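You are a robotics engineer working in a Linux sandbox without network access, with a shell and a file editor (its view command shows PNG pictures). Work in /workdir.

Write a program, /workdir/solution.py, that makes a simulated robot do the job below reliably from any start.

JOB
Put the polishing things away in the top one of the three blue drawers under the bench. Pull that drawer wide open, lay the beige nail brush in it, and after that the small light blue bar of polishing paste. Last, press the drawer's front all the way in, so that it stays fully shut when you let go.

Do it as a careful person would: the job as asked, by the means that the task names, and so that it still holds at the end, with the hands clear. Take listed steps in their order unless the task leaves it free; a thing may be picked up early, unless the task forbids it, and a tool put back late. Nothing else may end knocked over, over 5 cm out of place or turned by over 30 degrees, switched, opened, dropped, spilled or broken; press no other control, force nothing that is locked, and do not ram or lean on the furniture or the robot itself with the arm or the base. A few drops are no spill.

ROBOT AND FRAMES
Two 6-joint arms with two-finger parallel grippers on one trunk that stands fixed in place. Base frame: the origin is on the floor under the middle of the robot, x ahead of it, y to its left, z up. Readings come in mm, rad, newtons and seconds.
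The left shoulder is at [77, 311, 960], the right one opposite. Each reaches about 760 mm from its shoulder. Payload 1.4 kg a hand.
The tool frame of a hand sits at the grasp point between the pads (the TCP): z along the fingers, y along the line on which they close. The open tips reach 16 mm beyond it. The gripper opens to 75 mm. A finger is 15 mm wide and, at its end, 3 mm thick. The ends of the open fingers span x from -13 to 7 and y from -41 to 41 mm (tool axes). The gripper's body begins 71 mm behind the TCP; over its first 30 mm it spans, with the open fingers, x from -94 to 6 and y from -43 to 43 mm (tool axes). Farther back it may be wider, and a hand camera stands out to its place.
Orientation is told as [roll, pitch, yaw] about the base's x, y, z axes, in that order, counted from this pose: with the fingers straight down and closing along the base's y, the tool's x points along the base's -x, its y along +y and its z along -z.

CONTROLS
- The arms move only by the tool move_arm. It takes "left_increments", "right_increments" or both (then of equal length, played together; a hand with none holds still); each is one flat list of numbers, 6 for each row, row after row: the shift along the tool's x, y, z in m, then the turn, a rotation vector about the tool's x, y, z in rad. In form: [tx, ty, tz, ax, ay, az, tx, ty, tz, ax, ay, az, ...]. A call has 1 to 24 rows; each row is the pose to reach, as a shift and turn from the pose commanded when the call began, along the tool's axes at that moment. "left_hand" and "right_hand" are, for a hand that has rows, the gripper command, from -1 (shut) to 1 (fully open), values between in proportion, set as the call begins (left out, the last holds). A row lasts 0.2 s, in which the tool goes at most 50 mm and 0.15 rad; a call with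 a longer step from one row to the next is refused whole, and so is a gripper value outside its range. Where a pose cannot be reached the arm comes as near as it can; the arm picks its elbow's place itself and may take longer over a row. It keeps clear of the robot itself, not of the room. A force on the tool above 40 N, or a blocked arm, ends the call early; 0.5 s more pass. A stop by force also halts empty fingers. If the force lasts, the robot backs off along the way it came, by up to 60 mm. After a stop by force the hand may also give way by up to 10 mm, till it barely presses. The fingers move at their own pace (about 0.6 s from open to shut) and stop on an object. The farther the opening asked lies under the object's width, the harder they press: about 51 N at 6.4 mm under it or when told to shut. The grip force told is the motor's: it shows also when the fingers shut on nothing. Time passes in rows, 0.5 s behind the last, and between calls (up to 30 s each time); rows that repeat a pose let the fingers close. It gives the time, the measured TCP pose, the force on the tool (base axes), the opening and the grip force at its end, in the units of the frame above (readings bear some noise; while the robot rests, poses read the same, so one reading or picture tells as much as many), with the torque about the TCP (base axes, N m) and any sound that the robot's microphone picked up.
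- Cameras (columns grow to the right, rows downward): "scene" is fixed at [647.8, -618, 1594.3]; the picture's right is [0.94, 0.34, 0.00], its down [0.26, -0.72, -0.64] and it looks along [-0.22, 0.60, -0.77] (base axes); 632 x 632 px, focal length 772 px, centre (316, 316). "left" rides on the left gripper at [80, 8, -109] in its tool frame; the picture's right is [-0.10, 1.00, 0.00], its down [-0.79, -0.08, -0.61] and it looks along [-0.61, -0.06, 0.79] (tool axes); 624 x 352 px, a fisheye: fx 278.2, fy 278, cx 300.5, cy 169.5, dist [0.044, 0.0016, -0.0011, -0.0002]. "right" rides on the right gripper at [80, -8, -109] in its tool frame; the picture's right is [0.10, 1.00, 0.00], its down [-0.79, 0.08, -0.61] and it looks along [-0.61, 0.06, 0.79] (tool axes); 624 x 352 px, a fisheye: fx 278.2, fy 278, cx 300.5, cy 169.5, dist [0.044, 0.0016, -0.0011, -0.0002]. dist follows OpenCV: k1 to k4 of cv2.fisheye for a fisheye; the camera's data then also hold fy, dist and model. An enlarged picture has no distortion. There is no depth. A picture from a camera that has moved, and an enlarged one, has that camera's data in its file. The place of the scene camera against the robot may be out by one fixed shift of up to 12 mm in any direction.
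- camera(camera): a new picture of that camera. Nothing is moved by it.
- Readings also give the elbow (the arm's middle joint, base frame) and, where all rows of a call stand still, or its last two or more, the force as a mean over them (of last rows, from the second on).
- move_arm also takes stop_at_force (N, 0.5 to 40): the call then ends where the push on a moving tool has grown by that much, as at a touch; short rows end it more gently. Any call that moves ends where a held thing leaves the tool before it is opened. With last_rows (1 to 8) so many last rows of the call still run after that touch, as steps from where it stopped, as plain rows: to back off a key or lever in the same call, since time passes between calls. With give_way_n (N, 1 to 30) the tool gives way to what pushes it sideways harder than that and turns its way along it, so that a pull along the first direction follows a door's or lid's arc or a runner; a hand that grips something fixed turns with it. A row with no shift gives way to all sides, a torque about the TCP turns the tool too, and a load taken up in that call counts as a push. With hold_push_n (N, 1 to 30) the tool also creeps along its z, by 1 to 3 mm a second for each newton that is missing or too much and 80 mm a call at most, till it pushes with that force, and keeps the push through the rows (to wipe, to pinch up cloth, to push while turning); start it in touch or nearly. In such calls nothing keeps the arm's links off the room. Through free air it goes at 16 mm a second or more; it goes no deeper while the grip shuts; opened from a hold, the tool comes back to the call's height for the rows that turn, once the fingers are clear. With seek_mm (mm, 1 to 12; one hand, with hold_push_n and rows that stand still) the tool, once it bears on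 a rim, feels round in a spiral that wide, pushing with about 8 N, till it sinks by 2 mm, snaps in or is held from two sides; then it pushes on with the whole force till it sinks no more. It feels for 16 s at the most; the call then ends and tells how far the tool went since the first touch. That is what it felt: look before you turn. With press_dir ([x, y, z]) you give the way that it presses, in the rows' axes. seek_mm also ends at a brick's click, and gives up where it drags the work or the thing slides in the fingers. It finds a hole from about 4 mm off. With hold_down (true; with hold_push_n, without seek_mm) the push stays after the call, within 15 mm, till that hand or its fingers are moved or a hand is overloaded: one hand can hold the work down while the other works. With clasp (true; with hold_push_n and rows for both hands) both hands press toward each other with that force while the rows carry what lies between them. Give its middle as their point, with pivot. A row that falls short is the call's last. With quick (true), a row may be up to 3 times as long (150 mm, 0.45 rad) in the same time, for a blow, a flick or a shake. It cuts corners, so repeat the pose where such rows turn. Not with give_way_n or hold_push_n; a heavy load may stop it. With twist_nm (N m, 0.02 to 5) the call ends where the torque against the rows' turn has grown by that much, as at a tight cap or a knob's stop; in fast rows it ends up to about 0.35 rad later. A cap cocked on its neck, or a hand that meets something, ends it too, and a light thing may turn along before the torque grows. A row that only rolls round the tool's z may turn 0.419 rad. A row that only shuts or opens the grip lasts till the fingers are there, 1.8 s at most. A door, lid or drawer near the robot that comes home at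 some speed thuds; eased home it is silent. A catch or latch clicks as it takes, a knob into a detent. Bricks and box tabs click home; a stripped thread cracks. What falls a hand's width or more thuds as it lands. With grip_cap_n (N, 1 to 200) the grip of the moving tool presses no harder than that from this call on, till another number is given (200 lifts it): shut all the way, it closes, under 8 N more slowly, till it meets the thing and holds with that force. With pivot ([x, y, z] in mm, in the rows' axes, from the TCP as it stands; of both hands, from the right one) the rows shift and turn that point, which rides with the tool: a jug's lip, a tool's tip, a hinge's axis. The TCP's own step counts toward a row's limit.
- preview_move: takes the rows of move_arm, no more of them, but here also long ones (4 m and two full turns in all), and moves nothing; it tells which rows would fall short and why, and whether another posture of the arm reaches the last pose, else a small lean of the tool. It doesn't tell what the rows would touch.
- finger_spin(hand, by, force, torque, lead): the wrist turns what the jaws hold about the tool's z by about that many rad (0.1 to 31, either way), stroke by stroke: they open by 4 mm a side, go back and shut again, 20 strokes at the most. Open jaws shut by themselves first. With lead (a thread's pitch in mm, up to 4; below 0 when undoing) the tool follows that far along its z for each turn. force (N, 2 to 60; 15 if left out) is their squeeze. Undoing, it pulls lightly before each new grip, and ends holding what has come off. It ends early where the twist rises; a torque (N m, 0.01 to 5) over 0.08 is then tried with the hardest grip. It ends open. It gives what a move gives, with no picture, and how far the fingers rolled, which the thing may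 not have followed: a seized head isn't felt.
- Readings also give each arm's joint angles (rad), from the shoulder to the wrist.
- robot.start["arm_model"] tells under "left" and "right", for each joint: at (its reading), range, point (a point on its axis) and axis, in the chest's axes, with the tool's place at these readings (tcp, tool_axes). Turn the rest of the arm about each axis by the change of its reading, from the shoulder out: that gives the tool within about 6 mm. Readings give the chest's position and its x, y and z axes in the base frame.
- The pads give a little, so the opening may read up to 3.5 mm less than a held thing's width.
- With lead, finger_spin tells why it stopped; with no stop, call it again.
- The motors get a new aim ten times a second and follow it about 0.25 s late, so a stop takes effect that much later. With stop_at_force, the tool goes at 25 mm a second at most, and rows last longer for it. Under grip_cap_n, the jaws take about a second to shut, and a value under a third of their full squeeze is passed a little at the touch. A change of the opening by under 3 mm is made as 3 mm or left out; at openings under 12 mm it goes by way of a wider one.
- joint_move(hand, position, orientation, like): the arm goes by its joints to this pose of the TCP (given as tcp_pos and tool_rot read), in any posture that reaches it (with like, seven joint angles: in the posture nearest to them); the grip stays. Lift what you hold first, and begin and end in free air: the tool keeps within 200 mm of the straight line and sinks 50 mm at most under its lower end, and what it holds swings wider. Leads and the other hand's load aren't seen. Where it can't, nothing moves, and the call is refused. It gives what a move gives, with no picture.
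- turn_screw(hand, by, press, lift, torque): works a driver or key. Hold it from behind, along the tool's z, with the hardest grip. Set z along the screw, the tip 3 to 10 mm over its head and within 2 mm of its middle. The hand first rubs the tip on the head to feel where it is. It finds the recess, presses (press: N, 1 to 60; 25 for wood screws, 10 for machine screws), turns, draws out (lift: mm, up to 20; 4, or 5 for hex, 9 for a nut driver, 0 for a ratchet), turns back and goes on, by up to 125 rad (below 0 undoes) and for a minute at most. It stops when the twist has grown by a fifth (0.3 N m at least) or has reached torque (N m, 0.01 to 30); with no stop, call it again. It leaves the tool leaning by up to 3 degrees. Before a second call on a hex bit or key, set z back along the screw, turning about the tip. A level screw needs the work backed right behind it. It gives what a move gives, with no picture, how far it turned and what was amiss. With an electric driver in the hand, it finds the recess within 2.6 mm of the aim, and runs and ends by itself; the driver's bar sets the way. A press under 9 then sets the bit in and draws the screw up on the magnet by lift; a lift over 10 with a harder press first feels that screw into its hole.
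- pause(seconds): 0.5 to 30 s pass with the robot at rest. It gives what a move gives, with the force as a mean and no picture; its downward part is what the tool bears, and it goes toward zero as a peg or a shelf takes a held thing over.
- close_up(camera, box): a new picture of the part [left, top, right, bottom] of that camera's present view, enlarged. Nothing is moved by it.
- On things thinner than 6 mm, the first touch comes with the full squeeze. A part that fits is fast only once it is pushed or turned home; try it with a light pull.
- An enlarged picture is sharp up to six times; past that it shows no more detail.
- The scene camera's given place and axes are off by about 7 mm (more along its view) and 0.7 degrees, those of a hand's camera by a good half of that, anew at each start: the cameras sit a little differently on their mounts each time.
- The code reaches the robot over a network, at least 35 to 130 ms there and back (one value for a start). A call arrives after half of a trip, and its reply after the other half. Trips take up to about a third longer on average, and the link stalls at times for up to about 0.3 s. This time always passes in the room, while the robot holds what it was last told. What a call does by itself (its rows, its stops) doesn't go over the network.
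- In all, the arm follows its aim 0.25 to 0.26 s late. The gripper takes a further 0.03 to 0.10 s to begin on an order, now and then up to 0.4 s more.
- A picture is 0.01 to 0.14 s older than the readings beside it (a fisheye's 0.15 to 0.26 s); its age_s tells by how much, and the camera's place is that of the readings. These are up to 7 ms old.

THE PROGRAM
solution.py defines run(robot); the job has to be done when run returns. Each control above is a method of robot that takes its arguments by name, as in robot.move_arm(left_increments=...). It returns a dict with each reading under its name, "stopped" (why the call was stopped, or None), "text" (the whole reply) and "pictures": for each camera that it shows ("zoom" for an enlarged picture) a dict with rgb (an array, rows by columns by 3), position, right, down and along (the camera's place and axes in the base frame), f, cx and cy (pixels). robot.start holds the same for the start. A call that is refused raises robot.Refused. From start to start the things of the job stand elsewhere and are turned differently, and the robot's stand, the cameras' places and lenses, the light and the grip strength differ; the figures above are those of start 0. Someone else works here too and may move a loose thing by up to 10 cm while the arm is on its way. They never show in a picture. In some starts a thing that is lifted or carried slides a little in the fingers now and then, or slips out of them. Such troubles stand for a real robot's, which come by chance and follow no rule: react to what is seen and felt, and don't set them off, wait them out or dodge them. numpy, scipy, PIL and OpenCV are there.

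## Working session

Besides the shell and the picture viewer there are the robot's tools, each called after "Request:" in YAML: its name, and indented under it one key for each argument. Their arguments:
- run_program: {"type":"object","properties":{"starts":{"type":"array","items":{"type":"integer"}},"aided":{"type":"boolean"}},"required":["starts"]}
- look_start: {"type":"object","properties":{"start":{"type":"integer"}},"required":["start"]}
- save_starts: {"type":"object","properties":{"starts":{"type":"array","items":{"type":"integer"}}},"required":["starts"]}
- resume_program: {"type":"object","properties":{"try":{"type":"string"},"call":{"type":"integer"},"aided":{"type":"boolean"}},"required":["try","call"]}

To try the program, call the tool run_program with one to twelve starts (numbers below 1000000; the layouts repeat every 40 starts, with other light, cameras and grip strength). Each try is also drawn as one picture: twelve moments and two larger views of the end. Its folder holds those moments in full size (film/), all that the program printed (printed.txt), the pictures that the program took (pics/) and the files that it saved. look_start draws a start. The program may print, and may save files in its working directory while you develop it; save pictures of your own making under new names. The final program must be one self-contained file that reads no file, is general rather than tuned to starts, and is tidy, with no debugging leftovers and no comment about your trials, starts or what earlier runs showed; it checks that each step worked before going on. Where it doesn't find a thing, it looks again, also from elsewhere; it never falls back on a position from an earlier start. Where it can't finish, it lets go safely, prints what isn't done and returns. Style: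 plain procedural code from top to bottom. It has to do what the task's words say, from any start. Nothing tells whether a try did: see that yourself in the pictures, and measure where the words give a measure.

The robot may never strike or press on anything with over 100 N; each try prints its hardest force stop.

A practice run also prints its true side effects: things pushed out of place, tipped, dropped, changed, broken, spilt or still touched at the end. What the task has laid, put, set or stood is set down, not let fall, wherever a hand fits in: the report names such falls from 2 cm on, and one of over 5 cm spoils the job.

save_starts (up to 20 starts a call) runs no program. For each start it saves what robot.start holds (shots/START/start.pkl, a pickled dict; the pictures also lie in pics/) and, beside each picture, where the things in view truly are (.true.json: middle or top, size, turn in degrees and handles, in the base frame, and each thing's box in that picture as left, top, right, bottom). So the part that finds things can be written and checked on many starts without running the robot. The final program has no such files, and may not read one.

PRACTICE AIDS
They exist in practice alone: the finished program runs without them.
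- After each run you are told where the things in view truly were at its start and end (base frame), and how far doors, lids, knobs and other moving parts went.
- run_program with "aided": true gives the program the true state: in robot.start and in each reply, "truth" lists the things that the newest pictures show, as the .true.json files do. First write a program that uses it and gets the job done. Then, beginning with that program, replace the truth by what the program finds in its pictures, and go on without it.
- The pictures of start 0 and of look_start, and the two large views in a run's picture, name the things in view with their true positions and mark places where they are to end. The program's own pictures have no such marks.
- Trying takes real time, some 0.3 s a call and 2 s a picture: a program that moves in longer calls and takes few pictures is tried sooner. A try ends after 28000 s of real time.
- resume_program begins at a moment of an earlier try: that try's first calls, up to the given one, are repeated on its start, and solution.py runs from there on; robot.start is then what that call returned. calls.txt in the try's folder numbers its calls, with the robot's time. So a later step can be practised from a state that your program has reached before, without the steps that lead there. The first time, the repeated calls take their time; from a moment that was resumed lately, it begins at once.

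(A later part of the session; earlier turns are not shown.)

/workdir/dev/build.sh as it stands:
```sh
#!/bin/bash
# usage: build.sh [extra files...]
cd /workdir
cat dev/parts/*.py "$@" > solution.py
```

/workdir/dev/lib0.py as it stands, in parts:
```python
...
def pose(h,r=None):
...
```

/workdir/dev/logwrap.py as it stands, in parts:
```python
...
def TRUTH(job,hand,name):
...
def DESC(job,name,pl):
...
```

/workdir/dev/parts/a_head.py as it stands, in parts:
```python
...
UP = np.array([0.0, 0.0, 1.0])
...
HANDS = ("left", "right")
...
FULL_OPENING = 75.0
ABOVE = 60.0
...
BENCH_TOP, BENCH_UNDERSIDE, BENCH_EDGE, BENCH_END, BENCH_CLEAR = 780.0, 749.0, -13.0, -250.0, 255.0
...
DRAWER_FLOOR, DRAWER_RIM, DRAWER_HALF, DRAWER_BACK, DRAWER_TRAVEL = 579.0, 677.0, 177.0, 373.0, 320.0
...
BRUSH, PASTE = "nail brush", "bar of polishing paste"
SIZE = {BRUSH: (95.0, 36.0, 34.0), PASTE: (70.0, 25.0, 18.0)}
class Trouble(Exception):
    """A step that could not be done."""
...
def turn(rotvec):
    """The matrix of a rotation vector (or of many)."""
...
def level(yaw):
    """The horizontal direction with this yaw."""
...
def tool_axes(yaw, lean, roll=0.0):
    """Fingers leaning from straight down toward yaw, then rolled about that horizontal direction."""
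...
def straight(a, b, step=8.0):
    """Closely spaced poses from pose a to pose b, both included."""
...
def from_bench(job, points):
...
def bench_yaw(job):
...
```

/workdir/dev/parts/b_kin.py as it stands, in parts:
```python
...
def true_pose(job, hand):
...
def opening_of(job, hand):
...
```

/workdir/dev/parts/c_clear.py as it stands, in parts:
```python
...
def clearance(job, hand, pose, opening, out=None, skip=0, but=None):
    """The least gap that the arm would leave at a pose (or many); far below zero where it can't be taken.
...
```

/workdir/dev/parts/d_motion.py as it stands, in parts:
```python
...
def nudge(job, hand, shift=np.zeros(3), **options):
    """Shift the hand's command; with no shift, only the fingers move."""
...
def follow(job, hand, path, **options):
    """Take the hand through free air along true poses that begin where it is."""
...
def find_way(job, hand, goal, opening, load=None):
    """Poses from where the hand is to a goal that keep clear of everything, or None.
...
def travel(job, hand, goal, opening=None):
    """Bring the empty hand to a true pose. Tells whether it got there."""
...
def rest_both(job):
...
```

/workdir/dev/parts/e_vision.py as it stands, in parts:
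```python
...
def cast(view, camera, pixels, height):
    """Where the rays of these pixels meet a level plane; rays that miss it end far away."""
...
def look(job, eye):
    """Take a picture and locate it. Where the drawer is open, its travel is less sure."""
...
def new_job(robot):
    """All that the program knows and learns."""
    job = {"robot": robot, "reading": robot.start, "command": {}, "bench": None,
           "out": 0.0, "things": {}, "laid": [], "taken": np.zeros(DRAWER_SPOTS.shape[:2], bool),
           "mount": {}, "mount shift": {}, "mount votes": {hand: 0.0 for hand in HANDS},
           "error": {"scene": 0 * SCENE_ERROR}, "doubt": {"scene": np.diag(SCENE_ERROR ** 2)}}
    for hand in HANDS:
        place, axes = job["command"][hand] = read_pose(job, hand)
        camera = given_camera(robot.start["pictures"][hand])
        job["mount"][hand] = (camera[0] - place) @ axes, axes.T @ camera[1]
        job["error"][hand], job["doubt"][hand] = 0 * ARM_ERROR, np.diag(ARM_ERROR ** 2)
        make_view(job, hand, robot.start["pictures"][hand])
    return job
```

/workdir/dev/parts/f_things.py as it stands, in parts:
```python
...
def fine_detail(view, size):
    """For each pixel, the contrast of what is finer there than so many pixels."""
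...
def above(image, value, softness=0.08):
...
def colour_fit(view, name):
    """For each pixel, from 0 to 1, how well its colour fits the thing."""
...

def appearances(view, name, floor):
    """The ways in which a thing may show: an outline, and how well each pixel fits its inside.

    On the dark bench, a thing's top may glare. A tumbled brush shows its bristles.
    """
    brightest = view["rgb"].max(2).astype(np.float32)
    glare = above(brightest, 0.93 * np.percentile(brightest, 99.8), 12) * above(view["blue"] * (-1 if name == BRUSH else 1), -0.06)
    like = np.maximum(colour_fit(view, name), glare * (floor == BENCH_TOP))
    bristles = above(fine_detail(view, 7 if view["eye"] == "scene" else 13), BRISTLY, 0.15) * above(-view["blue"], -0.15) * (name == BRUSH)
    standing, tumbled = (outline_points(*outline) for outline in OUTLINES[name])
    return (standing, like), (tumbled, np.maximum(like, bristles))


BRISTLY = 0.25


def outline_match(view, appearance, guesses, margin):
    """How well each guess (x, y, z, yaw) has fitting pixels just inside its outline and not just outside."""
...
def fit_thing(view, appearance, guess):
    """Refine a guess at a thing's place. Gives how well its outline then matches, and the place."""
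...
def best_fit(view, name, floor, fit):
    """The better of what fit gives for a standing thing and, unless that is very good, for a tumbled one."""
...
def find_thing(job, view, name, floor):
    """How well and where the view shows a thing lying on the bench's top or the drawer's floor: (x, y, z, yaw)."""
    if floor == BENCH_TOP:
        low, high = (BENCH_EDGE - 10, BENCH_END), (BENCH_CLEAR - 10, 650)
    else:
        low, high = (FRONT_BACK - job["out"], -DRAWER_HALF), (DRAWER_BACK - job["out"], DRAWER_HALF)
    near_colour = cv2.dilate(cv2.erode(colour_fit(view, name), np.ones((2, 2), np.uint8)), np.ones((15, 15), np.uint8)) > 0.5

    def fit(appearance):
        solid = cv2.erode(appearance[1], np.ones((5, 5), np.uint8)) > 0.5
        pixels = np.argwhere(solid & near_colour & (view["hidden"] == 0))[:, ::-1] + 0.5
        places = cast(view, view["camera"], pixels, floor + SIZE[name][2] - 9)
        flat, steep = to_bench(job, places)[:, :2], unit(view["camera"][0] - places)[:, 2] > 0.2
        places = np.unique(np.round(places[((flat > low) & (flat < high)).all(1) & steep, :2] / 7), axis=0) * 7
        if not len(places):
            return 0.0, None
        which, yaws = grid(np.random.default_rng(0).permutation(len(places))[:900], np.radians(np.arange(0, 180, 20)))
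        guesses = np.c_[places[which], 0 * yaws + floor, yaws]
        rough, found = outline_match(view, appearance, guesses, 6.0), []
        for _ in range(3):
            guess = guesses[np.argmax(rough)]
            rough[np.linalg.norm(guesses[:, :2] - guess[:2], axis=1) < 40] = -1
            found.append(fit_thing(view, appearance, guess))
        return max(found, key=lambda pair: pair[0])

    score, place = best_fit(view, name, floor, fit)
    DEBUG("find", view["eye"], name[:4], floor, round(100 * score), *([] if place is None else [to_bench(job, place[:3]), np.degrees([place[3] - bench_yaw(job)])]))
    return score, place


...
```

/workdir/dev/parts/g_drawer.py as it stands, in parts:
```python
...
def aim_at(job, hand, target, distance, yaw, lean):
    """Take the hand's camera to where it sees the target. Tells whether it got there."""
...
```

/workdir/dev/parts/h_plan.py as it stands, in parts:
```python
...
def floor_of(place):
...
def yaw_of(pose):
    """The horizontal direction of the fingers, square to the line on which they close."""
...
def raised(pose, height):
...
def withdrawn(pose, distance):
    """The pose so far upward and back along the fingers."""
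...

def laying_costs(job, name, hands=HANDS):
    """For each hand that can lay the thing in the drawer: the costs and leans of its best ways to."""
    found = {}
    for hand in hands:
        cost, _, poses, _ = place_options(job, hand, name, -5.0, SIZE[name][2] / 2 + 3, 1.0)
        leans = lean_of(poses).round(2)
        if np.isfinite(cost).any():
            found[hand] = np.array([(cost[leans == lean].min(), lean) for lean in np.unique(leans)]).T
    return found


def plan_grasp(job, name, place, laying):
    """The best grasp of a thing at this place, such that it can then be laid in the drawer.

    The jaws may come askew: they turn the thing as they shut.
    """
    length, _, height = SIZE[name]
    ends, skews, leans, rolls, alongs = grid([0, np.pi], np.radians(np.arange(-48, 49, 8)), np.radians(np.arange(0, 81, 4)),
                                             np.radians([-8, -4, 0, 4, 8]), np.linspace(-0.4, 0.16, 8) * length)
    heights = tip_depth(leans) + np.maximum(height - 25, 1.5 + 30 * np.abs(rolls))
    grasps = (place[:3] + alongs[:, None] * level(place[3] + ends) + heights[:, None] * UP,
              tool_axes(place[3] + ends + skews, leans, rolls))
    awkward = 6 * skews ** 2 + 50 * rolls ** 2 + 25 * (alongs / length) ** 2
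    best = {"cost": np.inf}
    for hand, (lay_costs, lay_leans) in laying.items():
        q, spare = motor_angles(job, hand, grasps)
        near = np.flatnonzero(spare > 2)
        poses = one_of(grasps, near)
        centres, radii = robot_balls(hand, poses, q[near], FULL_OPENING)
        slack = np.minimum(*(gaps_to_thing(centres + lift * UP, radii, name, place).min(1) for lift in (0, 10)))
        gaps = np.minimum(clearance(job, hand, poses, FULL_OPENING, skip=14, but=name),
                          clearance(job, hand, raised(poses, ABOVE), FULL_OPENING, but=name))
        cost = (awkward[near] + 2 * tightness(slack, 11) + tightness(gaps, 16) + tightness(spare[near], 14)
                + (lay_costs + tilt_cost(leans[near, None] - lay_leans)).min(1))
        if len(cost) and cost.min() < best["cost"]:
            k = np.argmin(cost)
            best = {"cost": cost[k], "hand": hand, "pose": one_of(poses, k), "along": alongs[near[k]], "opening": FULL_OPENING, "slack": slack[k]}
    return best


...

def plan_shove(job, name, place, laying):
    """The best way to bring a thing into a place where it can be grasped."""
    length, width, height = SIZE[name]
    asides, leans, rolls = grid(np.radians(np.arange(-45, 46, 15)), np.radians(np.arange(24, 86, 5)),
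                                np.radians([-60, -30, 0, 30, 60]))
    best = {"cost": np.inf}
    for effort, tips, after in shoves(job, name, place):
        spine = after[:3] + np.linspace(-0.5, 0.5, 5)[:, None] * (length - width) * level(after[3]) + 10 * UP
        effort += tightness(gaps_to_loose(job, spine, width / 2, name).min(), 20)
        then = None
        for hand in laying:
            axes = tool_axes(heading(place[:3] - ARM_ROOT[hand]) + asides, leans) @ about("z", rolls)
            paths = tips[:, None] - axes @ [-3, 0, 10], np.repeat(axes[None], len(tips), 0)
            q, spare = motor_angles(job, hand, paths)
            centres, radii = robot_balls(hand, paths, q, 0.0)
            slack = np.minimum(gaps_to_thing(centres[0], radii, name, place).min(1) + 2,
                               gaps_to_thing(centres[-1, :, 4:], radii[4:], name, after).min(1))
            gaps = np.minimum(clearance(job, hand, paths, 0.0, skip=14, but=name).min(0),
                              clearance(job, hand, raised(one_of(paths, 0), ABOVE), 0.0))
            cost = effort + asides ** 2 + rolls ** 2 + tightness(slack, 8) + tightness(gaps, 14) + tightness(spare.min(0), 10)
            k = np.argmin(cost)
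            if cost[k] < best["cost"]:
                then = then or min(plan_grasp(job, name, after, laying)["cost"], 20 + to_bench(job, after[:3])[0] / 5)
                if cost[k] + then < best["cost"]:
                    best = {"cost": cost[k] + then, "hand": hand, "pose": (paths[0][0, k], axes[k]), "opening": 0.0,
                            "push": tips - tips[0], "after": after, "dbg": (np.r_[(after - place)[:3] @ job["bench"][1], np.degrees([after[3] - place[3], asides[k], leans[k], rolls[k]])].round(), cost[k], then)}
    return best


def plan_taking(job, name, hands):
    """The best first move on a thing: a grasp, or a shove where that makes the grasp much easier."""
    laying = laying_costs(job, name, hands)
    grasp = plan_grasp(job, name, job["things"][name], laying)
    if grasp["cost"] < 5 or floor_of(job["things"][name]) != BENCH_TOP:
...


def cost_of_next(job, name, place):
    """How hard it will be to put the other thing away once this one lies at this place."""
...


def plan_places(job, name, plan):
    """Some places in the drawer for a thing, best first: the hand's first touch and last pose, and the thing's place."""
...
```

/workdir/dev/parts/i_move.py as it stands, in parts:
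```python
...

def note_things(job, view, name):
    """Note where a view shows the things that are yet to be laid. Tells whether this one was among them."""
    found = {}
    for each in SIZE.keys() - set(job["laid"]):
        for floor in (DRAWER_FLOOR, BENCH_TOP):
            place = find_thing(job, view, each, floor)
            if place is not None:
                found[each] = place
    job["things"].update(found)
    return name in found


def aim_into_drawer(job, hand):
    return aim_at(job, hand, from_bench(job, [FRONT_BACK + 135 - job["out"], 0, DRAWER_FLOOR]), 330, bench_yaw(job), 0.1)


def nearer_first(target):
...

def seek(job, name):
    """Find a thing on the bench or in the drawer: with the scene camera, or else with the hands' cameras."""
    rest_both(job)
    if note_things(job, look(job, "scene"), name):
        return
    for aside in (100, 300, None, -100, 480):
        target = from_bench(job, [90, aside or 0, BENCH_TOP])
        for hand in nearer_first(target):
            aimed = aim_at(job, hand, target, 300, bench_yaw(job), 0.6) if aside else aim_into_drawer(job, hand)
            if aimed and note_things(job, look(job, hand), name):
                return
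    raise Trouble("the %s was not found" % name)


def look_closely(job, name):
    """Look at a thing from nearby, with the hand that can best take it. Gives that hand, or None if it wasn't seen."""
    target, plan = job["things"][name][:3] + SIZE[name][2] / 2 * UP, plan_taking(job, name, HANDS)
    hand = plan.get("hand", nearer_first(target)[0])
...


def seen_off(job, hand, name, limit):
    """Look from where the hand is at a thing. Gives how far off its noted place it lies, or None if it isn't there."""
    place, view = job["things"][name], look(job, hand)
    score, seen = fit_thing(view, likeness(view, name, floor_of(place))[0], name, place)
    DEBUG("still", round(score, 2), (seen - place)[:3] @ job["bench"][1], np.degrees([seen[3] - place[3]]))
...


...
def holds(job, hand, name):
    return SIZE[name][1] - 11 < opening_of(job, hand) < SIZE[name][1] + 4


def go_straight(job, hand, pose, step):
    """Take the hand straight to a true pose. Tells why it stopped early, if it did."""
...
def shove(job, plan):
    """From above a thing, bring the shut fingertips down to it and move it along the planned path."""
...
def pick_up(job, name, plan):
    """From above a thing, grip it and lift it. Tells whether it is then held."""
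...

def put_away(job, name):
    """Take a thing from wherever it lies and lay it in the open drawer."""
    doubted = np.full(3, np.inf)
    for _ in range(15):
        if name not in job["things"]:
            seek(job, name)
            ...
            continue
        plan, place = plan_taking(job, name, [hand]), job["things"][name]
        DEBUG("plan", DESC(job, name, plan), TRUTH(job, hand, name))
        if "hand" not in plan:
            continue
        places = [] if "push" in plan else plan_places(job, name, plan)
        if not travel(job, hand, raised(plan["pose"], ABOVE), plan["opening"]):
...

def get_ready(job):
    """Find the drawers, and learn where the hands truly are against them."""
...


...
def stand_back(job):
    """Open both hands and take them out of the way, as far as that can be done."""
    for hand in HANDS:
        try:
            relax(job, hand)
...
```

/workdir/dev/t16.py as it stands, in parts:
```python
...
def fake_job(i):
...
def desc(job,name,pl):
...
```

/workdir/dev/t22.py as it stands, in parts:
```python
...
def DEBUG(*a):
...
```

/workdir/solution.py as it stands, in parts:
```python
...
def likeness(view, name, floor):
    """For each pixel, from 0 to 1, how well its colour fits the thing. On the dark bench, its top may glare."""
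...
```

View /workdir/pics/m1.png

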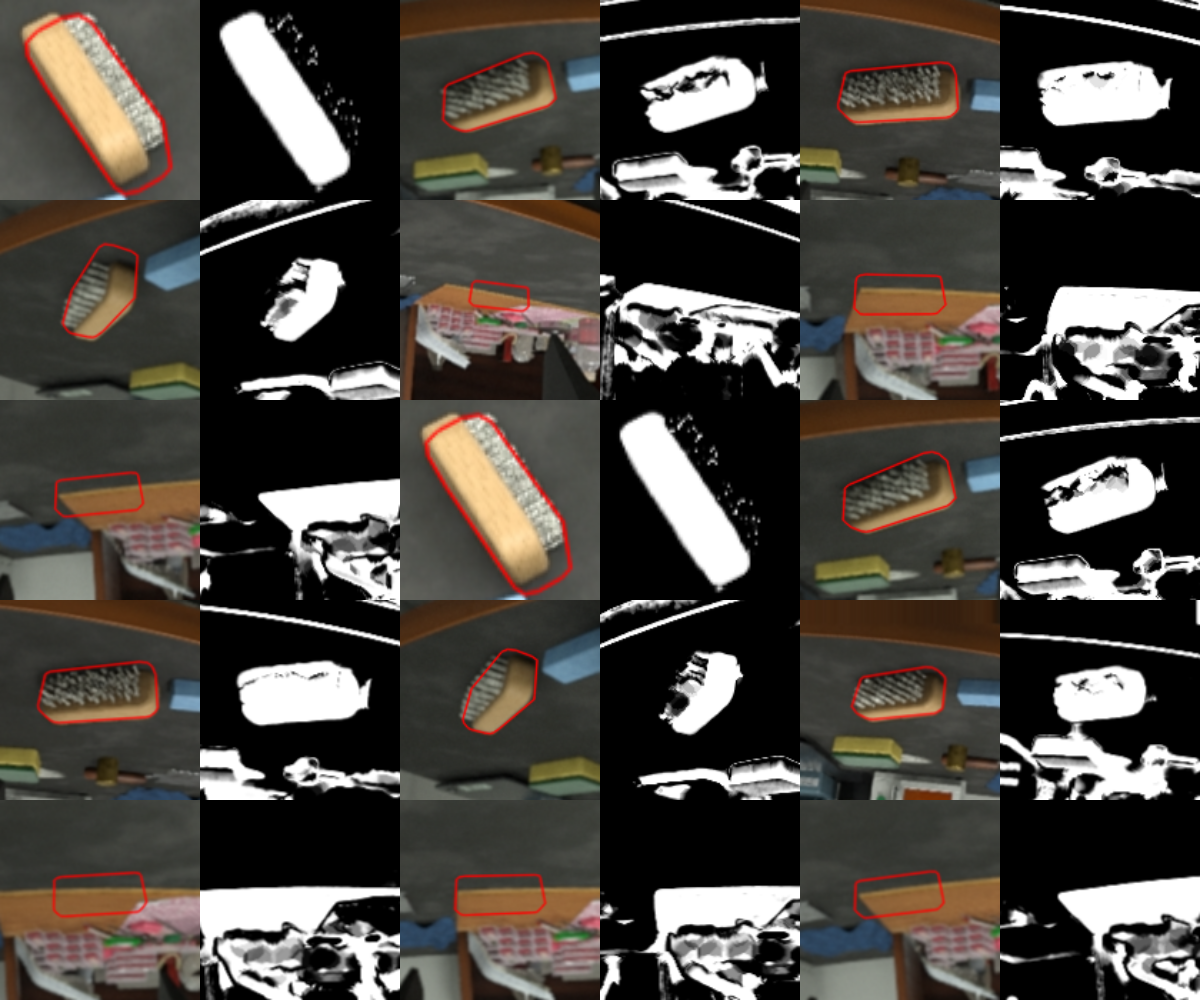

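```bash
cd /workdir; python3 - <<'E'
p='dev/parts/f_things.py';s=open(p).read()
s=s.replace('''    bristles = above(fine_detail(view, 7 if view["eye"] == "scene" else 13), BRISTLY, 0.15) * above(-view["blue"], -0.15) * (name == BRUSH)
''','''    bristles = above(fine_detail(view, 21 if view["eye"] == "scene" else 13), 0.28, 0.15) * above(-view["blue"], -0.15)
    bristles = cv2.morphologyEx(bristles * (name == BRUSH), cv2.MORPH_CLOSE, np.ones((7, 7), np.uint8))
''').replace('''BRISTLY = 0.25


''','')
s=s.replace('''    near_colour = cv2.dilate(cv2.erode(colour_fit(view, name), np.ones((2, 2), np.uint8)), np.ones((15, 15), np.uint8)) > 0.5
''','''    near_colour = cv2.dilate(small_patches(view, name, floor), np.ones((15, 15), np.uint8)) > 0
''')
s=s.replace('''def appearances(''','''def small_patches(view, name, floor):
    """The patches of the thing's colour that are not too large to belong to it."""
    coloured = cv2.morphologyEx((colour_fit(view, name) > 0.5).astype(np.uint8), cv2.MORPH_OPEN, np.ones((3, 3), np.uint8))
    count, patches = cv2.connectedComponents(coloured * (view["hidden"] == 0))
    places = cast(view, view["camera"], np.argwhere(patches)[:, ::-1] + 0.5, floor + 15)
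    small = [False] + [np.ptp(places[patches[patches > 0] == k], axis=0).max() < 240 for k in range(1, count)]
    return np.array(small, np.uint8)[patches]


def appearances(''')
s=s.replace('''    places = cast(view, view["camera"], np.argwhere(patches)[:, ::-1] + 0.5, floor + 15)
    small = [False] + [np.ptp(places[patches[patches > 0] == k], axis=0).max() < 240 for k in range(1, count)]
''','''    places, labels = cast(view, view["camera"], np.argwhere(patches)[:, ::-1] + 0.5, floor + 15), patches[patches > 0]
    small = [False] + [np.ptp(places[labels == k], axis=0).max() < 240 for k in range(1, count)]
''')
open(p,'w').write(s)

p='dev/parts/i_move.py';s=open(p).read()
i=s.index('    found = {}\n');j=s.index('def aim_into_drawer')
s=s[:i]+'''    found = {}
    for each in SIZE.keys() - set(job["laid"]):
        score, place = max((find_thing(job, view, each, floor) for floor in (DRAWER_FLOOR, BENCH_TOP)), key=lambda pair: pair[0])
        if score > (0.58 if each == name else 0.75):
            found[each] = place
    job["things"].update(found)
    return name in found


'''+s[j:]
s=s.replace("score, seen = fit_thing(view, likeness(view, name, floor_of(place))[0], name, place)","score, seen = best_fit(view, name, floor_of(place), lambda appearance: fit_thing(view, appearance, place))")
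s=s.replace("return SIZE[name][1] - 11 < opening_of(job, hand) < SIZE[name][1] + 4","return SIZE[name][2] - 5 < opening_of(job, hand) < SIZE[name][1] + 4")
s=s.replace("plan_taking(job, name, HANDS)","plan_taking(job, name, dict.fromkeys(HANDS, 0.0))")
s=s.replace('''    for _ in range(15):
        if name not in job["things"]:''','''    for attempt in range(15):
        if name not in job["things"]:''')
s=s.replace('''plan, place = plan_taking(job, name, [hand]), job["things"][name]''','''plan, place = plan_taking(job, name, {each: (each != hand) * (3 + attempt) for each in HANDS}), job["things"][name]''')
s=s.replace('''        if "hand" not in plan:
            continue
        places''','''        if plan.get("hand") != hand:
            continue
        places''')
open(p,'w').write(s)

p='dev/parts/h_plan.py';s=open(p).read()
i=s.index('def plan_taking');j=s.index('def cost_of_next')
s=s[:i]+'''def plan_taking(job, name, handicap):
    """The best first move on a thing: a grasp, or a shove where that makes the grasp much easier."""
    place, laying = job["things"][name], laying_costs(job, name)
    plans = [plan_grasp(job, name, place, {hand: laying[hand]}) for hand in laying]
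    if floor_of(place) == BENCH_TOP and min([5] + [plan["cost"] for plan in plans]) == 5:
        plans += plan_shoves(job, name, place, laying)
    return min((plan for plan in plans if "hand" in plan), key=lambda plan: plan["cost"] + handicap[plan["hand"]], default={})


'''+s[j:]
s=s.replace('''def plan_shove(job, name, place, laying):
    """The best way to bring a thing into a place where it can be grasped."""''','''def plan_shoves(job, name, place, laying):
    """For each hand, its best way to bring a thing into a place where either hand can grasp it."""''')
s=s.replace('''    best = {"cost": np.inf}
    for effort, tips, after''','''    best = {hand: {"cost": np.inf} for hand in HANDS}
    for effort, tips, after''')
s=s.replace('''        for hand in laying:
            axes = tool_axes(heading''','''        for hand in HANDS:
            axes = tool_axes(heading''')
s=s.replace('''            if cost[k] < best["cost"]:
                then =''','''            if cost[k] < best[hand]["cost"]:
                then =''').replace('''                if cost[k] + then < best["cost"]:
                    best = {"cost": cost[k] + then,''','''                if cost[k] + then < best[hand]["cost"]:
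                    best[hand] = {"cost": cost[k] + then,''')
s=s.replace('''cost[k], then)}
    return best
''','''cost[k], then)}
    return list(best.values())
''')
s=s.replace("def laying_costs(job, name, hands=HANDS):","def laying_costs(job, name):").replace('''    for hand in hands:
        cost, _, poses''','''    for hand in HANDS:
        cost, _, poses''')
open(p,'w').write(s)
E
cat > dev/fumble.py <<'E'

# practice only: drop each thing once, part way along its carry, rolled by some angle
_lay=lay_in_drawer;_dropped=set()
def lay_in_drawer(job,name,plan,places):
    if name in _dropped or not places: return _lay(job,name,plan,places)
    _dropped.add(name);hand=plan['hand']
    rng=np.random.default_rng(int(abs(job['robot'].start['left_tcp_pos'][0])*10+abs(job['robot'].start['right_tcp_pos'][1])*1000)+len(_dropped))
    job['things'].pop(name)
    inside=rng.random()<.5;roll=rng.choice([-1.3,-.9,0,.9,1.3])
    if inside:
        touch=places[0][0];path=find_way(job,hand,withdrawn(touch,40),SIZE[name][1]);path and follow(job,hand,path,step=22)
    best=None
    for r in (roll,-roll,roll*.6,0):
        for up in (10,30,60,90,120):
            P=true_pose(job,hand);G=(P[0]+up*UP,turn(r*level(yaw_of(P)))@P[1])
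            if best is None and clearance(job,hand,straight(P,G),FULL_OPENING).min()>3: best=G,r,up
    if best: go_straight(job,hand,best[0],22)
    nudge(job,hand,opening=FULL_OPENING);nudge(job,hand);nudge(job,hand)
    DEBUG('!! fumble',inside,best and best[1:],TRUTH(job,hand,name))
    return False
E
dev/build.sh dev/fumble.py dev/logwrap.py; python3 -c "import solution"; python3 dev/t22.py 012_start50 77 125; cat dev/t16.py
```

```text
78 scene tilt 90 score 56 [56.2 61.4] [  0.3 -19.   -1.4   1.8] dist 1015 0.2s
80 left tilt 90 score 71 [56.7 78.6] [ 2.7  3.8 -0.1 -0.2] dist 330 0.2s
83 right tilt 90 score 77 [57.9 85.2] [ 3.1  0.7  1.5 -1.9] dist 329 0.2s
86 left tilt 90 score 63 [56.4 71.2] [ 3.   2.9 -1.9  1.6] dist 342 0.2s
90 right tilt 90 score 76 [73.3 84.3] [ 3.7  1.7  0.5 -0.5] dist 407 0.2s
94 left none
96 left none
98 left tilt 90 score 45 [41.7 52.9] [ 6.6 -6.9 -1.1 -0.6] dist 491 0.2s
100 scene tilt 90 score 57 [56.7 59.3] [  0.4 -19.   -1.3   1.7] dist 1016 0.2s
102 left tilt 90 score 70 [58.5 78.5] [ 1.3  3.4  0.2 -2.2] dist 328 0.2s
105 right tilt 90 score 76 [57.1 84.3] [ 1.5 -1.2  2.7 -1.8] dist 329 0.2s
108 left tilt 90 score 63 [55.8 71.3] [ 5.4  0.3 -1.9 -0.3] dist 349 0.2s
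112 right tilt 90 score 87 [48.6 94.6] [ 3.1 -0.3  1.2 -2.2] dist 410 0.2s
116 left none
118 left tilt 90 score 7 [ 0.  15.4] [191.4  96.8  -0.7  35.9] dist 455 0.1s
120 left tilt 90 score 49 [47.5 56.9] [-0.5 -3.1 -1.7  2.6] dist 489 0.2s
122 scene tilt 90 score 56 [56.1 58.4] [  0.1 -19.1  -0.9   1.1] dist 1015 0.2s
124 left tilt 90 score 73 [56.9 80.5] [ 1.2  2.2  1.1 -1.3] dist 330 0.2s
from env import *
def fake_job(i):
    s=vis.load(i);job=new_job(fake(s));th=vis.things(i);job['bench']=vis.bench(th);job['out']=318.
    job['taken']=TAKEN.copy()
    for k,v in NAME.items(): job['things'][k]=np.r_[th[v]['centre'][:2],780,np.radians(th[v]['yaw'])]
    return job
TAKEN=job_at('008_start19',40)[0]['taken']
def desc(job,name,pl):
    if 'hand' not in pl: return 'NONE'
    if 'push' in pl: return f"PUSH {pl['hand']} cost {pl['cost']:.1f} {pl['dbg']}"
    g=pl['pose'];sk=(np.degrees(yaw_of(g)-job['things'][name][3])+90)%180-90
    return f"{pl['hand']:5s} cost {pl['cost']:4.1f} lean {np.degrees(lean_of(g)):3.0f} skew {sk:3.0f} along {pl['along']:3.0f} slack {pl['slack']:2.0f}"
if __name__=='__main__':
  np.set_printoptions(legacy='1.25')
  for r in TAKEN[::2]: print(''.join('#' if a else '.' for a in r))
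  for i in map(int,sys.argv[1:]):
    job=fake_job(i)
    if i in(13,17,16):
        VERBOSE[0]=True;j0=dict(job,things={},taken=TAKEN&False);plan_slide(j0,[0.],648,0,20);plan_slide(j0,[-115,115],645,20,0)
    for name in (BRUSH,PASTE):
        VERBOSE[0]=False;t=time.time();pl=plan_taking(job,name,HANDS)
        if 'push' in pl:
            print(i,name[:4],desc(job,name,pl),'| direct',desc(job,name,plan_grasp(job,name,job['things'][name],laying_costs(job,name))))
            lay=laying_costs(job,name);job['things'][name]=min((job['things'][name]+[0,0,0,a] for a in(-.7,.7)),key=lambda p:plan_grasp(job,name,p,lay)['cost']);pl=plan_grasp(job,name,job['things'][name],lay)
        print(i,name[:4],desc(job,name,pl),end=' ');VERBOSE[0]=True
        if 'hand' in pl: job['things'][name]=plan_places(job,name,pl)[0][2];job['laid'].append(name)
    print('   time',round(time.time()-t))
```

```bash
cd /workdir; python3 - <<'E'
p='dev/parts/i_move.py';s=open(p).read()
i=s.index('def seek(');j=s.index('def look_closely')
s=s[:i]+'''def overviews(job):
    """Views of the bench and the drawer, one after another: the scene camera's, then the hands'."""
    rest_both(job)
    yield look(job, "scene")
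    for aside in (100, None, 300, -100, 480):
        target = from_bench(job, [90, aside or 0, BENCH_TOP])
        for hand in nearer_first(target):
            if aim_at(job, hand, target, 300, bench_yaw(job), 0.6) if aside else aim_into_drawer(job, hand):
                yield look(job, hand)


'''+s[j:]
s=s.replace('''def seen_off(job, hand, name, limit):''','''def seek(job, name):
    """Find a thing, where it was last seen or else anywhere, and look at it closely. Gives the hand that did."""
    hand = name in job["things"] and look_closely(job, name)
    views = overviews(job)
    while not hand:
        job["things"].pop(name, None)
        view = next(views, None)
        if view is None:
            raise Trouble("the %s was not found" % name)
        hand = note_things(job, view, name, 0.5) and look_closely(job, name)
    return hand


def seen_off(job, hand, name, limit):''')
s=s.replace("def note_things(job, view, name):","def note_things(job, view, name, enough):").replace("(0.58 if each == name else 0.75)","(enough if each == name else 0.75)")
s=s.replace("and note_things(job, look(job, hand), name):\n            return hand","and note_things(job, look(job, hand), name, 0.6):\n            return hand")
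i=s.index('def put_away');j=s.index('def get_ready')
s=s[:i]+'''def approach(job, name, plan):
    """Bring the hand just above its planned pose. If the thing is still there, correct the plan and tell so.

    From there, a thing may show badly. One that was found at the same place twice counts as still there.
    """
    hand, place = plan["hand"], job["things"][name]
    if not travel(job, hand, raised(plan["pose"], ABOVE), plan["opening"]):
        return False
    go_straight(job, hand, raised(plan["pose"], 42), 10)
    DEBUG("above", (true_pose(job, hand)[0] - plan["pose"][0]) @ job["bench"][1])
    off = seen_off(job, hand, name, 18)
    if off is None:
        same, job["doubted"] = np.linalg.norm(place[:3] - job["doubted"]) < 10, place[:3].copy()
        return same
    place[:3] += off * [0.8, 0.8, 0.5]
    plan["pose"] = plan["pose"][0] + off * [0.8, 0.8, 0.5], plan["pose"][1]
    return True


def put_away(job, name):
    """Take a thing from wherever it lies and lay it in the open drawer.

    If it has slipped into the drawer, it is taken up again and set down, as far as a hand fits in beside it.
    """
    placed, tries_in_drawer = False, 0
    for attempt in range(15):
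        hand = seek(job, name)
        plan = plan_taking(job, name, {each: (each != hand) * (3 + attempt) for each in HANDS})
        DEBUG("plan", DESC(job, name, plan), TRUTH(job, hand, name))
        if floor_of(job["things"][name]) == DRAWER_FLOOR:
            tries_in_drawer += 1
            if placed or not plan or tries_in_drawer > 4:
                DEBUG("!! left as it is", placed, tries_in_drawer)
                break
        if plan.get("hand") != hand:
            continue
        places = [] if "push" in plan else plan_places(job, name, plan)
        if not approach(job, name, plan):
            continue
        if "push" in plan:
            shove(job, plan)
            DEBUG("pushed", TRUTH(job, hand, name))
            job["things"][name] = plan["after"]
            continue
        placed = pick_up(job, name, plan) and lay_in_drawer(job, name, plan, places)
        DEBUG("after", TRUTH(job, hand, name))
        off = seen_off(job, hand, name, 30) if placed else None
        if off is not None:
            job["things"][name][:3] += off
            break
    else:
        raise Trouble("the %s could not be put in the drawer" % name)
    job["laid"].append(name)


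'''+s[j:]
open(p,'w').write(s)
p='dev/parts/e_vision.py';s=open(p).read()
s=s.replace('''"out": 0.0, "things": {}, "laid": [], "taken"''','''"out": 0.0, "things": {}, "laid": [], "doubted": np.zeros(3), "taken"''')
open(p,'w').write(s)
E
cat > dev/t23.py <<'E'
from t16 import *
np.set_printoptions(legacy='1.25')
for i in map(int,sys.argv[1:]):
    job=fake_job(i);t=time.time()
    for name in (BRUSH,PASTE):
        for n in range(4):
            pl=plan_taking(job,name,dict.fromkeys(HANDS,0.))
            if pl.get('cost',99)>4 or 'push' in pl or n: print(i,name[:4],desc(job,name,pl)[:110])
            if 'push' not in pl: break
            job['things'][name]=pl['after']
        if 'hand' in pl and 'push' not in pl: job['things'][name]=plan_places(job,name,pl)[0][2];job['laid'].append(name)
E
dev/build.sh dev/fumble.py dev/logwrap.py; python3 -c "import solution"; cd dev; (python3 t23.py 0 1 2 3 4 5 6 7 8 9 > /tmp/a.txt & python3 t23.py 10 11 12 13 14 15 16 17 18 19 > /tmp/b.txt; wait); cat /tmp/a.txt /tmp/b.txt
```

```text
1 nail PUSH left cost 7.6 (array([27., 12.,  0., 36., 15., 84.,  0.]), 3.4062852949539444, 4.222337848378699)
1 nail left  cost  4.2 lean  76 skew   8 along -15 slack 11
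1 bar  left  cost  6.2 lean  68 skew  16 along   0 slack 15
2 nail PUSH left cost 4.1 (array([ 34., -21.,   0., -50.,   0.,  59.,   0.]), 3.0, 1.067348801602637)
2 nail right cost  1.1 lean  72 skew   0 along  -8 slack 13
6 nail PUSH left cost 8.2 (array([-12., -27.,   0.,  36., -15.,  49.,   0.]), 3.0685389194520094, 5.108327948423368)
6 nail right cost  5.1 lean  68 skew   8 along -30 slack 13
7 bar  PUSH left cost 11.4 (array([-90.,  40.,   0.,   0.,   0.,  59., -30.]), 7.724690604426305, 3.637121270134382)
7 bar  left  cost  3.6 lean  60 skew -32 along   0 slack  9
8 bar  PUSH left cost 3.5 (array([-17.,  24.,   0., -50.,   0.,  24.,   0.]), 3.008676866093882, 0.4721020128506553)
8 bar  right cost  0.5 lean  56 skew   0 along  -6 slack 19
10 nail PUSH right cost 8.3 (array([25., 16.,  0., 36.,  0., 79.,  0.]), 3.0, 5.318173380344626)
10 nail left  cost  5.3 lean  72 skew   8 along -23 slack 10
10 bar  left  cost  5.1 lean  64 skew  32 along   0 slack  9
12 nail left  cost  4.8 lean  56 skew  16 along -30 slack 11
13 nail PUSH left cost 11.1 (array([ 10., -15.,   0., -22.,   0.,  54., -60.]), 4.252590754680237, 6.807213649842911)
13 nail left  cost  6.8 lean  52 skew -16 along -30 slack 10
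14 nail left  cost 13.7 lean  52 skew  24 along -15 slack  7
14 bar  PUSH left cost 3.2 (array([-27.,  13.,   0., -50.,   0.,  24.,   0.]), 3.027640545317129, 0.1728830573509133)
14 bar  right cost  0.2 lean  52 skew   0 along   0 slack 19
19 nail PUSH left cost 3.7 (array([ 33., -22.,   0., -50.,  15.,  84.,   0.]), 3.0685389194520094, 0.635262367711978)
19 nail right cost  0.6 lean  64 skew   0 along  -8 slack 13
```

Request:
run_program:
  starts: [52,53,54,55,56,57,58,59]
  aided: true

```text
start 52: the program ran to its end; ended at 384 s after 220 calls; force stops 0; side effects: polish bar was dropped, not set down; polishing paste bar was let fall 11 cm into its place; picture: runs/013_start52/film.png
truly, at the start (base frame, mm): top drawer middle [826.0, -65.0, 612.0], slid to 0.0 (shut 0.0, open 320.0); nail brush middle [726.0, 40.0, 797.0], turned 121.0 degrees; polishing paste bar middle [735.0, 192.0, 789.0], turned -6.0 degrees
truly, at the end (base frame, mm): top drawer middle [826.0, -65.0, 612.0], slid to -0.0 (shut 0.0, open 320.0); polishing paste bar middle [797.0, -110.0, 588.0], turned -74.0 degrees
truly, parts that move: top drawer slides from 0 (shut) to 320 (open) mm: 0 at the start, 0 to 316.3 on the way, -0 at the end; middle drawer slides from 0 (shut) to 320 (open) mm: 0 at the start, 0 to 0 on the way, 0 at the end; kitchen scale tare button slides from 0 (shut) to 2 (open) mm: -0 at the start, -0 to -0 on the way, -0 at the end; curing box door turns from 0 (shut) to 115 (open) degrees: 0 at the start, 0 to 0 on the way, 0 at the end; start button slides from 0 (shut) to 3 (open) mm: -0 at the start, -0 to -0 on the way, -0 at the end
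 51 !! fumble False (0.9, 10) true [ 96. 155. 798.] rel [  7.1  43.7 -44.7] yaw-tool -0 tilt 90 z [780.0, 816.0]
!! [call 92 move_arm stopped: stopped in row 1 (left hand): the held thing left the tool; the commanded pose is now the measured one]
 92 !! slipped 5.5 [ 72.1 186.7 842.7] true [ 95. 182. 798.] rel [ 21.8   8.7 -44.7] yaw-tool -1 tilt 90 z [780.0, 816.0]
108 !! landed 21.565556344954757 [-25.6, 4.6, 21.0]
108 !! not held 75.0 true [ 96. 182. 798.] rel [  5.2 -14.1 -18.1] yaw-tool -11 tilt 90 z [780.0, 816.0]
!! [call 165 heard: thud]
167 !! fumble True (0.9, 90) true [-67. -31. 588.] rel [  17.7  120.1 -135.6] yaw-tool 57 tilt 0 z [579.0, 597.0]
The nail brush and the polishing paste are in the top drawer, and it is shut. calls 221

start 53: the program ran to its end; ended at 330 s after 153 calls; force stops 0; side effects: none; picture: runs/013_start53/film.png
truly, at the start (base frame, mm): top drawer middle [726.0, -65.0, 612.0], slid to 0.0 (shut 0.0, open 320.0); nail brush middle [722.0, 98.0, 797.0], turned -136.0 degrees; polishing paste bar middle [637.0, 111.0, 789.0], turned -105.0 degrees
truly, at the end (base frame, mm): top drawer middle [415.0, -65.0, 612.0], slid to 310.9 (shut 0.0, open 320.0); nail brush middle [575.0, -131.0, 596.0], turned -102.0 degrees; drawer top top [449.0, -65.0, 579.0], turned -90.0 degrees; polishing paste bar middle [637.0, 111.0, 789.0], turned -105.0 degrees
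truly, parts that move: top drawer slides from 0 (shut) to 320 (open) mm: 0 at the start, 0 to 312.6 on the way, 310.9 at the end; middle drawer slides from 0 (shut) to 320 (open) mm: 0 at the start, 0 to 0 on the way, 0 at the end; kitchen scale tare button slides from 0 (shut) to 2 (open) mm: -0 at the start, -0 to -0 on the way, -0 at the end; curing box door turns from 0 (shut) to 115 (open) degrees: 0 at the start, 0 to 0 on the way, 0 at the end; start button slides from 0 (shut) to 3 (open) mm: -0 at the start, -0 to -0 on the way, -0 at the end; tooth box lid turns from 0 (shut) to 170 (open) degrees: -0 at the start, -0 to -0 on the way, -0 at the end; tooth box lid turns from 0 (shut) to 170 (open) degrees: -0 at the start, -0 to -0 on the way, -0 at the end; tooth box lid turns from 0 (shut) to 170 (open) degrees: -0 at the start, -0 to -0 on the way, -0 at the end
 73 !! fumble True (-1.3, 30) true [-70. -53. 596.] rel [  2.6  -3.8 -85.3] yaw-tool 67 tilt 180 z [579.0, 613.0]
Stopped: the nail brush was not found. Not done: lay the nail brush in it; lay the polishing paste in it; press it shut. calls 154

start 54: the program ran to its end; ended at 407 s after 223 calls; force stops 0; side effects: none; picture: runs/013_start54/film.png
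truly, at the start (base frame, mm): top drawer middle [771.0, 114.0, 612.0], slid to 0.0 (shut 0.0, open 320.0); nail brush middle [721.0, 144.0, 797.0], turned 108.0 degrees; polishing paste bar middle [495.0, 223.0, 789.0], turned -46.0 degrees; torch head middle [361.0, 746.0, 917.0], turned -65.0 degrees; alcohol torch middle [361.0, 746.0, 844.0], turned -65.0 degrees; wax stick middle [520.0, 723.0, 785.0], turned -72.0 degrees; wax spatula middle [498.0, 753.0, 790.0], turned -85.0 degrees; lower wax rim middle [363.0, 841.0, 805.0], turned 7.0 degrees; wax stick middle [534.0, 731.0, 786.0], turned -75.0 degrees; lower jaw cast middle [363.0, 846.0, 792.0], turned 7.0 degrees
truly, at the end (base frame, mm): top drawer middle [771.0, 114.0, 612.0], slid to -0.0 (shut 0.0, open 320.0); nail brush middle [782.0, 265.0, 596.0], turned -151.0 degrees; polishing paste bar middle [778.0, 54.0, 588.0], turned 123.0 degrees; alcohol torch middle [361.0, 746.0, 844.0], turned -65.0 degrees; wax stick middle [520.0, 723.0, 785.0], turned -72.0 degrees
truly, parts that move: top drawer slides from 0 (shut) to 320 (open) mm: 0 at the start, 0 to 318.6 on the way, -0 at the end; middle drawer slides from 0 (shut) to 320 (open) mm: 0 at the start, 0 to 0 on the way, 0 at the end; curing box door turns from 0 (shut) to 115 (open) degrees: 0 at the start, 0 to 0 on the way, 0 at the end; start button slides from 0 (shut) to 3 (open) mm: -0 at the start, -0 to -0 on the way, -0 at the end; lathe switch turns from 0 (shut) to 44 (open) degrees: -0 at the start, -0 to -0 on the way, -0 at the end; tooth box lid turns from 0 (shut) to 170 (open) degrees: -0 at the start, -0 to -0 on the way, -0 at the end; tooth box lid turns from 0 (shut) to 170 (open) degrees: -0 at the start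, -0 to -0 on the way, -0 at the end; rag wheel turns from 0 (shut) to 360 (open) degrees: 0 at the start, 0 to 0 on the way, 0 at the end
 56 !! fumble False (0.9, 10) true [245.4  38.9 797. ] rel [ 24.8  71.9 -44. ] yaw-tool -28 tilt 180 z [780.0, 814.0]
167 !! fumble True (0.0, 10) true [-125.9  -50.9  588. ] rel [-30.7   1.7 -53.2] yaw-tool -0 tilt 0 z [579.0, 597.0]
The nail brush and the polishing paste are in the top drawer, and it is shut. calls 224

start 55: the program ran to its end; ended at 224 s after 123 calls; force stops 0; side effects: none; picture: runs/013_start55/film.png
truly, at the start (base frame, mm): top drawer middle [776.0, -65.0, 612.0], slid to 0.0 (shut 0.0, open 320.0); nail brush middle [671.0, -57.0, 797.0], turned 22.0 degrees; polishing paste bar middle [723.0, 89.0, 789.0], turned 15.0 degrees
truly, at the end (base frame, mm): top drawer middle [464.0, -65.0, 612.0], slid to 311.6 (shut 0.0, open 320.0); nail brush middle [801.0, -74.0, 797.0], turned 94.0 degrees; drawer top top [498.0, -65.0, 579.0], turned -90.0 degrees; polishing paste bar middle [723.0, 89.0, 789.0], turned 15.0 degrees
truly, parts that move: top drawer slides from 0 (shut) to 320 (open) mm: 0 at the start, 0 to 311.6 on the way, 311.6 at the end; middle drawer slides from 0 (shut) to 320 (open) mm: 0 at the start, 0 to 0 on the way, 0 at the end; kitchen scale tare button slides from 0 (shut) to 2 (open) mm: -0 at the start, -0 to -0 on the way, -0 at the end; curing box door turns from 0 (shut) to 115 (open) degrees: 0 at the start, 0 to 0 on the way, 0 at the end; start button slides from 0 (shut) to 3 (open) mm: -0 at the start, -0 to -0 on the way, -0 at the end; lathe switch turns from 0 (shut) to 44 (open) degrees: -0 at the start, -0 to -0 on the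 way, -0 at the end
 51 !! fumble False (1.3, 10) true [139.  36. 819.] rel [ 41.3 -14.2 -36.8] yaw-tool 9 tilt 89 z [775.0, 863.0]
Stopped: the nail brush could not be put in the drawer. Not done: lay the nail brush in it; lay the polishing paste in it; press it shut. calls 124

start 56: the program ran to its end; ended at 402 s after 227 calls; force stops 0; side effects: none; picture: runs/013_start56/film.png
truly, at the start (base frame, mm): top drawer middle [609.0, -630.0, 612.0], slid to 0.0 (shut 0.0, open 320.0); nail brush middle [653.0, -548.0, 797.0], turned -56.0 degrees; polishing paste bar middle [779.0, -309.0, 789.0], turned -17.0 degrees
truly, at the end (base frame, mm): top drawer middle [609.0, -630.0, 612.0], slid to -0.0 (shut 0.0, open 320.0); polishing paste bar middle [615.0, -722.0, 588.0], turned -31.0 degrees
truly, parts that move: top drawer slides from 0 (shut) to 320 (open) mm: 0 at the start, 0 to 320 on the way, -0 at the end; middle drawer slides from 0 (shut) to 320 (open) mm: 0 at the start, 0 to 0 on the way, 0 at the end; kitchen scale tare button slides from 0 (shut) to 2 (open) mm: -0 at the start, -0 to -0 on the way, -0 at the end; curing box door turns from 0 (shut) to 115 (open) degrees: 0 at the start, 0 to 0 on the way, 0 at the end; start button slides from 0 (shut) to 3 (open) mm: -0 at the start, -0 to -0 on the way, -0 at the end; tooth box lid turns from 0 (shut) to 170 (open) degrees: -0 at the start, -0 to -0 on the way, -0 at the end
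 54 !! fumble False (1.3, 10) true [150.6 229.8 797. ] rel [ -3.8 142.2 -67.4] yaw-tool 6 tilt 77 z [776.0, 819.0]
 89 !! not held 75.0 true [164.8 200.1 798. ] rel [21.7  0.5 -8.6] yaw-tool -1 tilt 90 z [780.0, 816.0]
!! [call 120 move_arm stopped: stopped in row 6 (right hand): the held thing left the tool; the commanded pose is now the measured one]
120 !! slipped 1.5 [ 99.9 180.  917.6] true [109.6 133.6 797. ] rel [ -34.3  -32.6 -120.6] yaw-tool -13 tilt 180 z [780.0, 814.0]
176 !! fumble False (1.3, 10) true [ 49.5 363.5 789. ] rel [  5.4  23.3 -57.3] yaw-tool -3 tilt 0 z [780.0, 798.0]
The nail brush and the polishing paste are in the top drawer, and it is shut. calls 228

start 57: the program ran to its end; ended at 373 s after 186 calls; force stops 0; side effects: polish bar was dropped, not set down; polishing paste bar was let fall 11 cm into its place; picture: runs/013_start57/film.png
truly, at the start (base frame, mm): top drawer middle [701.0, 185.0, 612.0], slid to 0.0 (shut 0.0, open 320.0); nail brush middle [626.0, 161.0, 797.0], turned 153.0 degrees; polishing paste bar middle [557.0, 275.0, 789.0], turned 84.0 degrees; tall snuffing thimble middle [665.0, 368.0, 797.0], turned -45.0 degrees; hot rim plate middle [639.0, 450.0, 789.0], turned -42.0 degrees
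truly, at the end (base frame, mm): top drawer middle [701.0, 185.0, 612.0], slid to -0.0 (shut 0.0, open 320.0); nail brush middle [794.0, 146.0, 597.0], turned 82.0 degrees; polishing paste bar middle [696.0, 126.0, 588.0], turned -44.0 degrees; alcohol torch middle [290.0, 816.0, 844.0], turned -65.0 degrees
truly, parts that move: top drawer slides from 0 (shut) to 320 (open) mm: 0 at the start, 0 to 320 on the way, -0 at the end; middle drawer slides from 0 (shut) to 320 (open) mm: 0 at the start, 0 to 0 on the way, 0 at the end; kitchen scale tare button slides from 0 (shut) to 2 (open) mm: -0 at the start, -0 to -0 on the way, -0 at the end; curing box door turns from 0 (shut) to 115 (open) degrees: 0 at the start, 0 to 0 on the way, 0 at the end; start button slides from 0 (shut) to 3 (open) mm: -0 at the start, -0 to -0 on the way, -0 at the end; tooth box lid turns from 0 (shut) to 170 (open) degrees: -0 at the start, -0 to -0 on the way, -0 at the end
 61 !! fumble True (-1.3, 120) true [-183.1 -102.5  605. ] rel [  51.9  -23.5 -161.7] yaw-tool -5 tilt 87 z [575.0, 635.0]
 93 !! left as it is True 2
!! [call 111 heard: thud]
113 !! fumble True (0.9, 120) true [-185.3  -69.3  588. ] rel [  38.     2.6 -158.4] yaw-tool 23 tilt 0 z [579.0, 597.0]
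127 !! landed 1.4121676159586514 [-6.8, 6.9, 15.1]
127 !! not held 74.6 true [-186.7  -69.3  588. ] rel [-3.2  3.8 -9.7] yaw-tool 1 tilt 0 z [579.0, 597.0]
The nail brush and the polishing paste are in the top drawer, and it is shut. calls 187

start 58: the program ran to its end; ended at 265 s after 148 calls; force stops 0; side effects: none; picture: runs/013_start58/film.png
truly, at the start (base frame, mm): top drawer middle [776.0, -65.0, 612.0], slid to 0.0 (shut 0.0, open 320.0); nail brush middle [691.0, -36.0, 797.0], turned 69.0 degrees; polishing paste bar middle [651.0, 216.0, 789.0], turned 176.0 degrees
truly, at the end (base frame, mm): top drawer middle [776.0, -65.0, 612.0], slid to -0.0 (shut 0.0, open 320.0)
truly, parts that move: top drawer slides from 0 (shut) to 320 (open) mm: 0 at the start, 0 to 309.8 on the way, -0 at the end; middle drawer slides from 0 (shut) to 320 (open) mm: 0 at the start, 0 to 0 on the way, 0 at the end; kitchen scale tare button slides from 0 (shut) to 2 (open) mm: -0 at the start, -0 to -0 on the way, -0 at the end; start button slides from 0 (shut) to 3 (open) mm: -0 at the start, -0 to -0 on the way, -0 at the end; curing box door turns from 0 (shut) to 115 (open) degrees: 0 at the start, 0 to 0 on the way, 0 at the end
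 53 !! fumble False (0.0, 10) true [ 97.  18. 797.] rel [ 16.7  -4.1 -43.3] yaw-tool 20 tilt 0 z [780.0, 814.0]
100 !! fumble False (-1.3, 10) true [ 29. 243. 789.] rel [-14.5 -39.2 -54.3] yaw-tool -62 tilt 0 z [780.0, 798.0]
The nail brush and the polishing paste are in the top drawer, and it is shut. calls 149

start 59: the program ran to its end; ended at 241 s after 116 calls; force stops 0; side effects: none; picture: runs/013_start59/film.png
truly, at the start (base frame, mm): top drawer middle [826.0, -65.0, 612.0], slid to 0.0 (shut 0.0, open 320.0); nail brush middle [692.0, -1.0, 797.0], turned 81.0 degrees; polishing paste bar middle [745.0, 128.0, 789.0], turned -168.0 degrees
truly, at the end (base frame, mm): top drawer middle [508.0, -65.0, 612.0], slid to 317.7 (shut 0.0, open 320.0); nail brush middle [537.0, -176.0, 602.0], turned -8.0 degrees; drawer top top [542.0, -65.0, 579.0], turned -90.0 degrees; polishing paste bar middle [745.0, 128.0, 789.0], turned -168.0 degrees
truly, parts that move: top drawer slides from 0 (shut) to 320 (open) mm: 0 at the start, 0 to 317.7 on the way, 317.7 at the end; middle drawer slides from 0 (shut) to 320 (open) mm: 0 at the start, 0 to 0 on the way, 0 at the end; curing box door turns from 0 (shut) to 115 (open) degrees: 0 at the start, 0 to 0 on the way, 0 at the end; kitchen scale tare button slides from 0 (shut) to 2 (open) mm: -0 at the start, -0 to -0 on the way, -0 at the end; start button slides from 0 (shut) to 3 (open) mm: -0 at the start, -0 to -0 on the way, -0 at the end
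 66 !! fumble True (0.0, 10) true [-111. -111.  602.] rel [-12.5 -47.  -52.9] yaw-tool 7 tilt 153 z [578.0, 625.0]
Stopped: the nail brush was not found. Not done: lay the nail brush in it; lay the polishing paste in it; press it shut. calls 117
```

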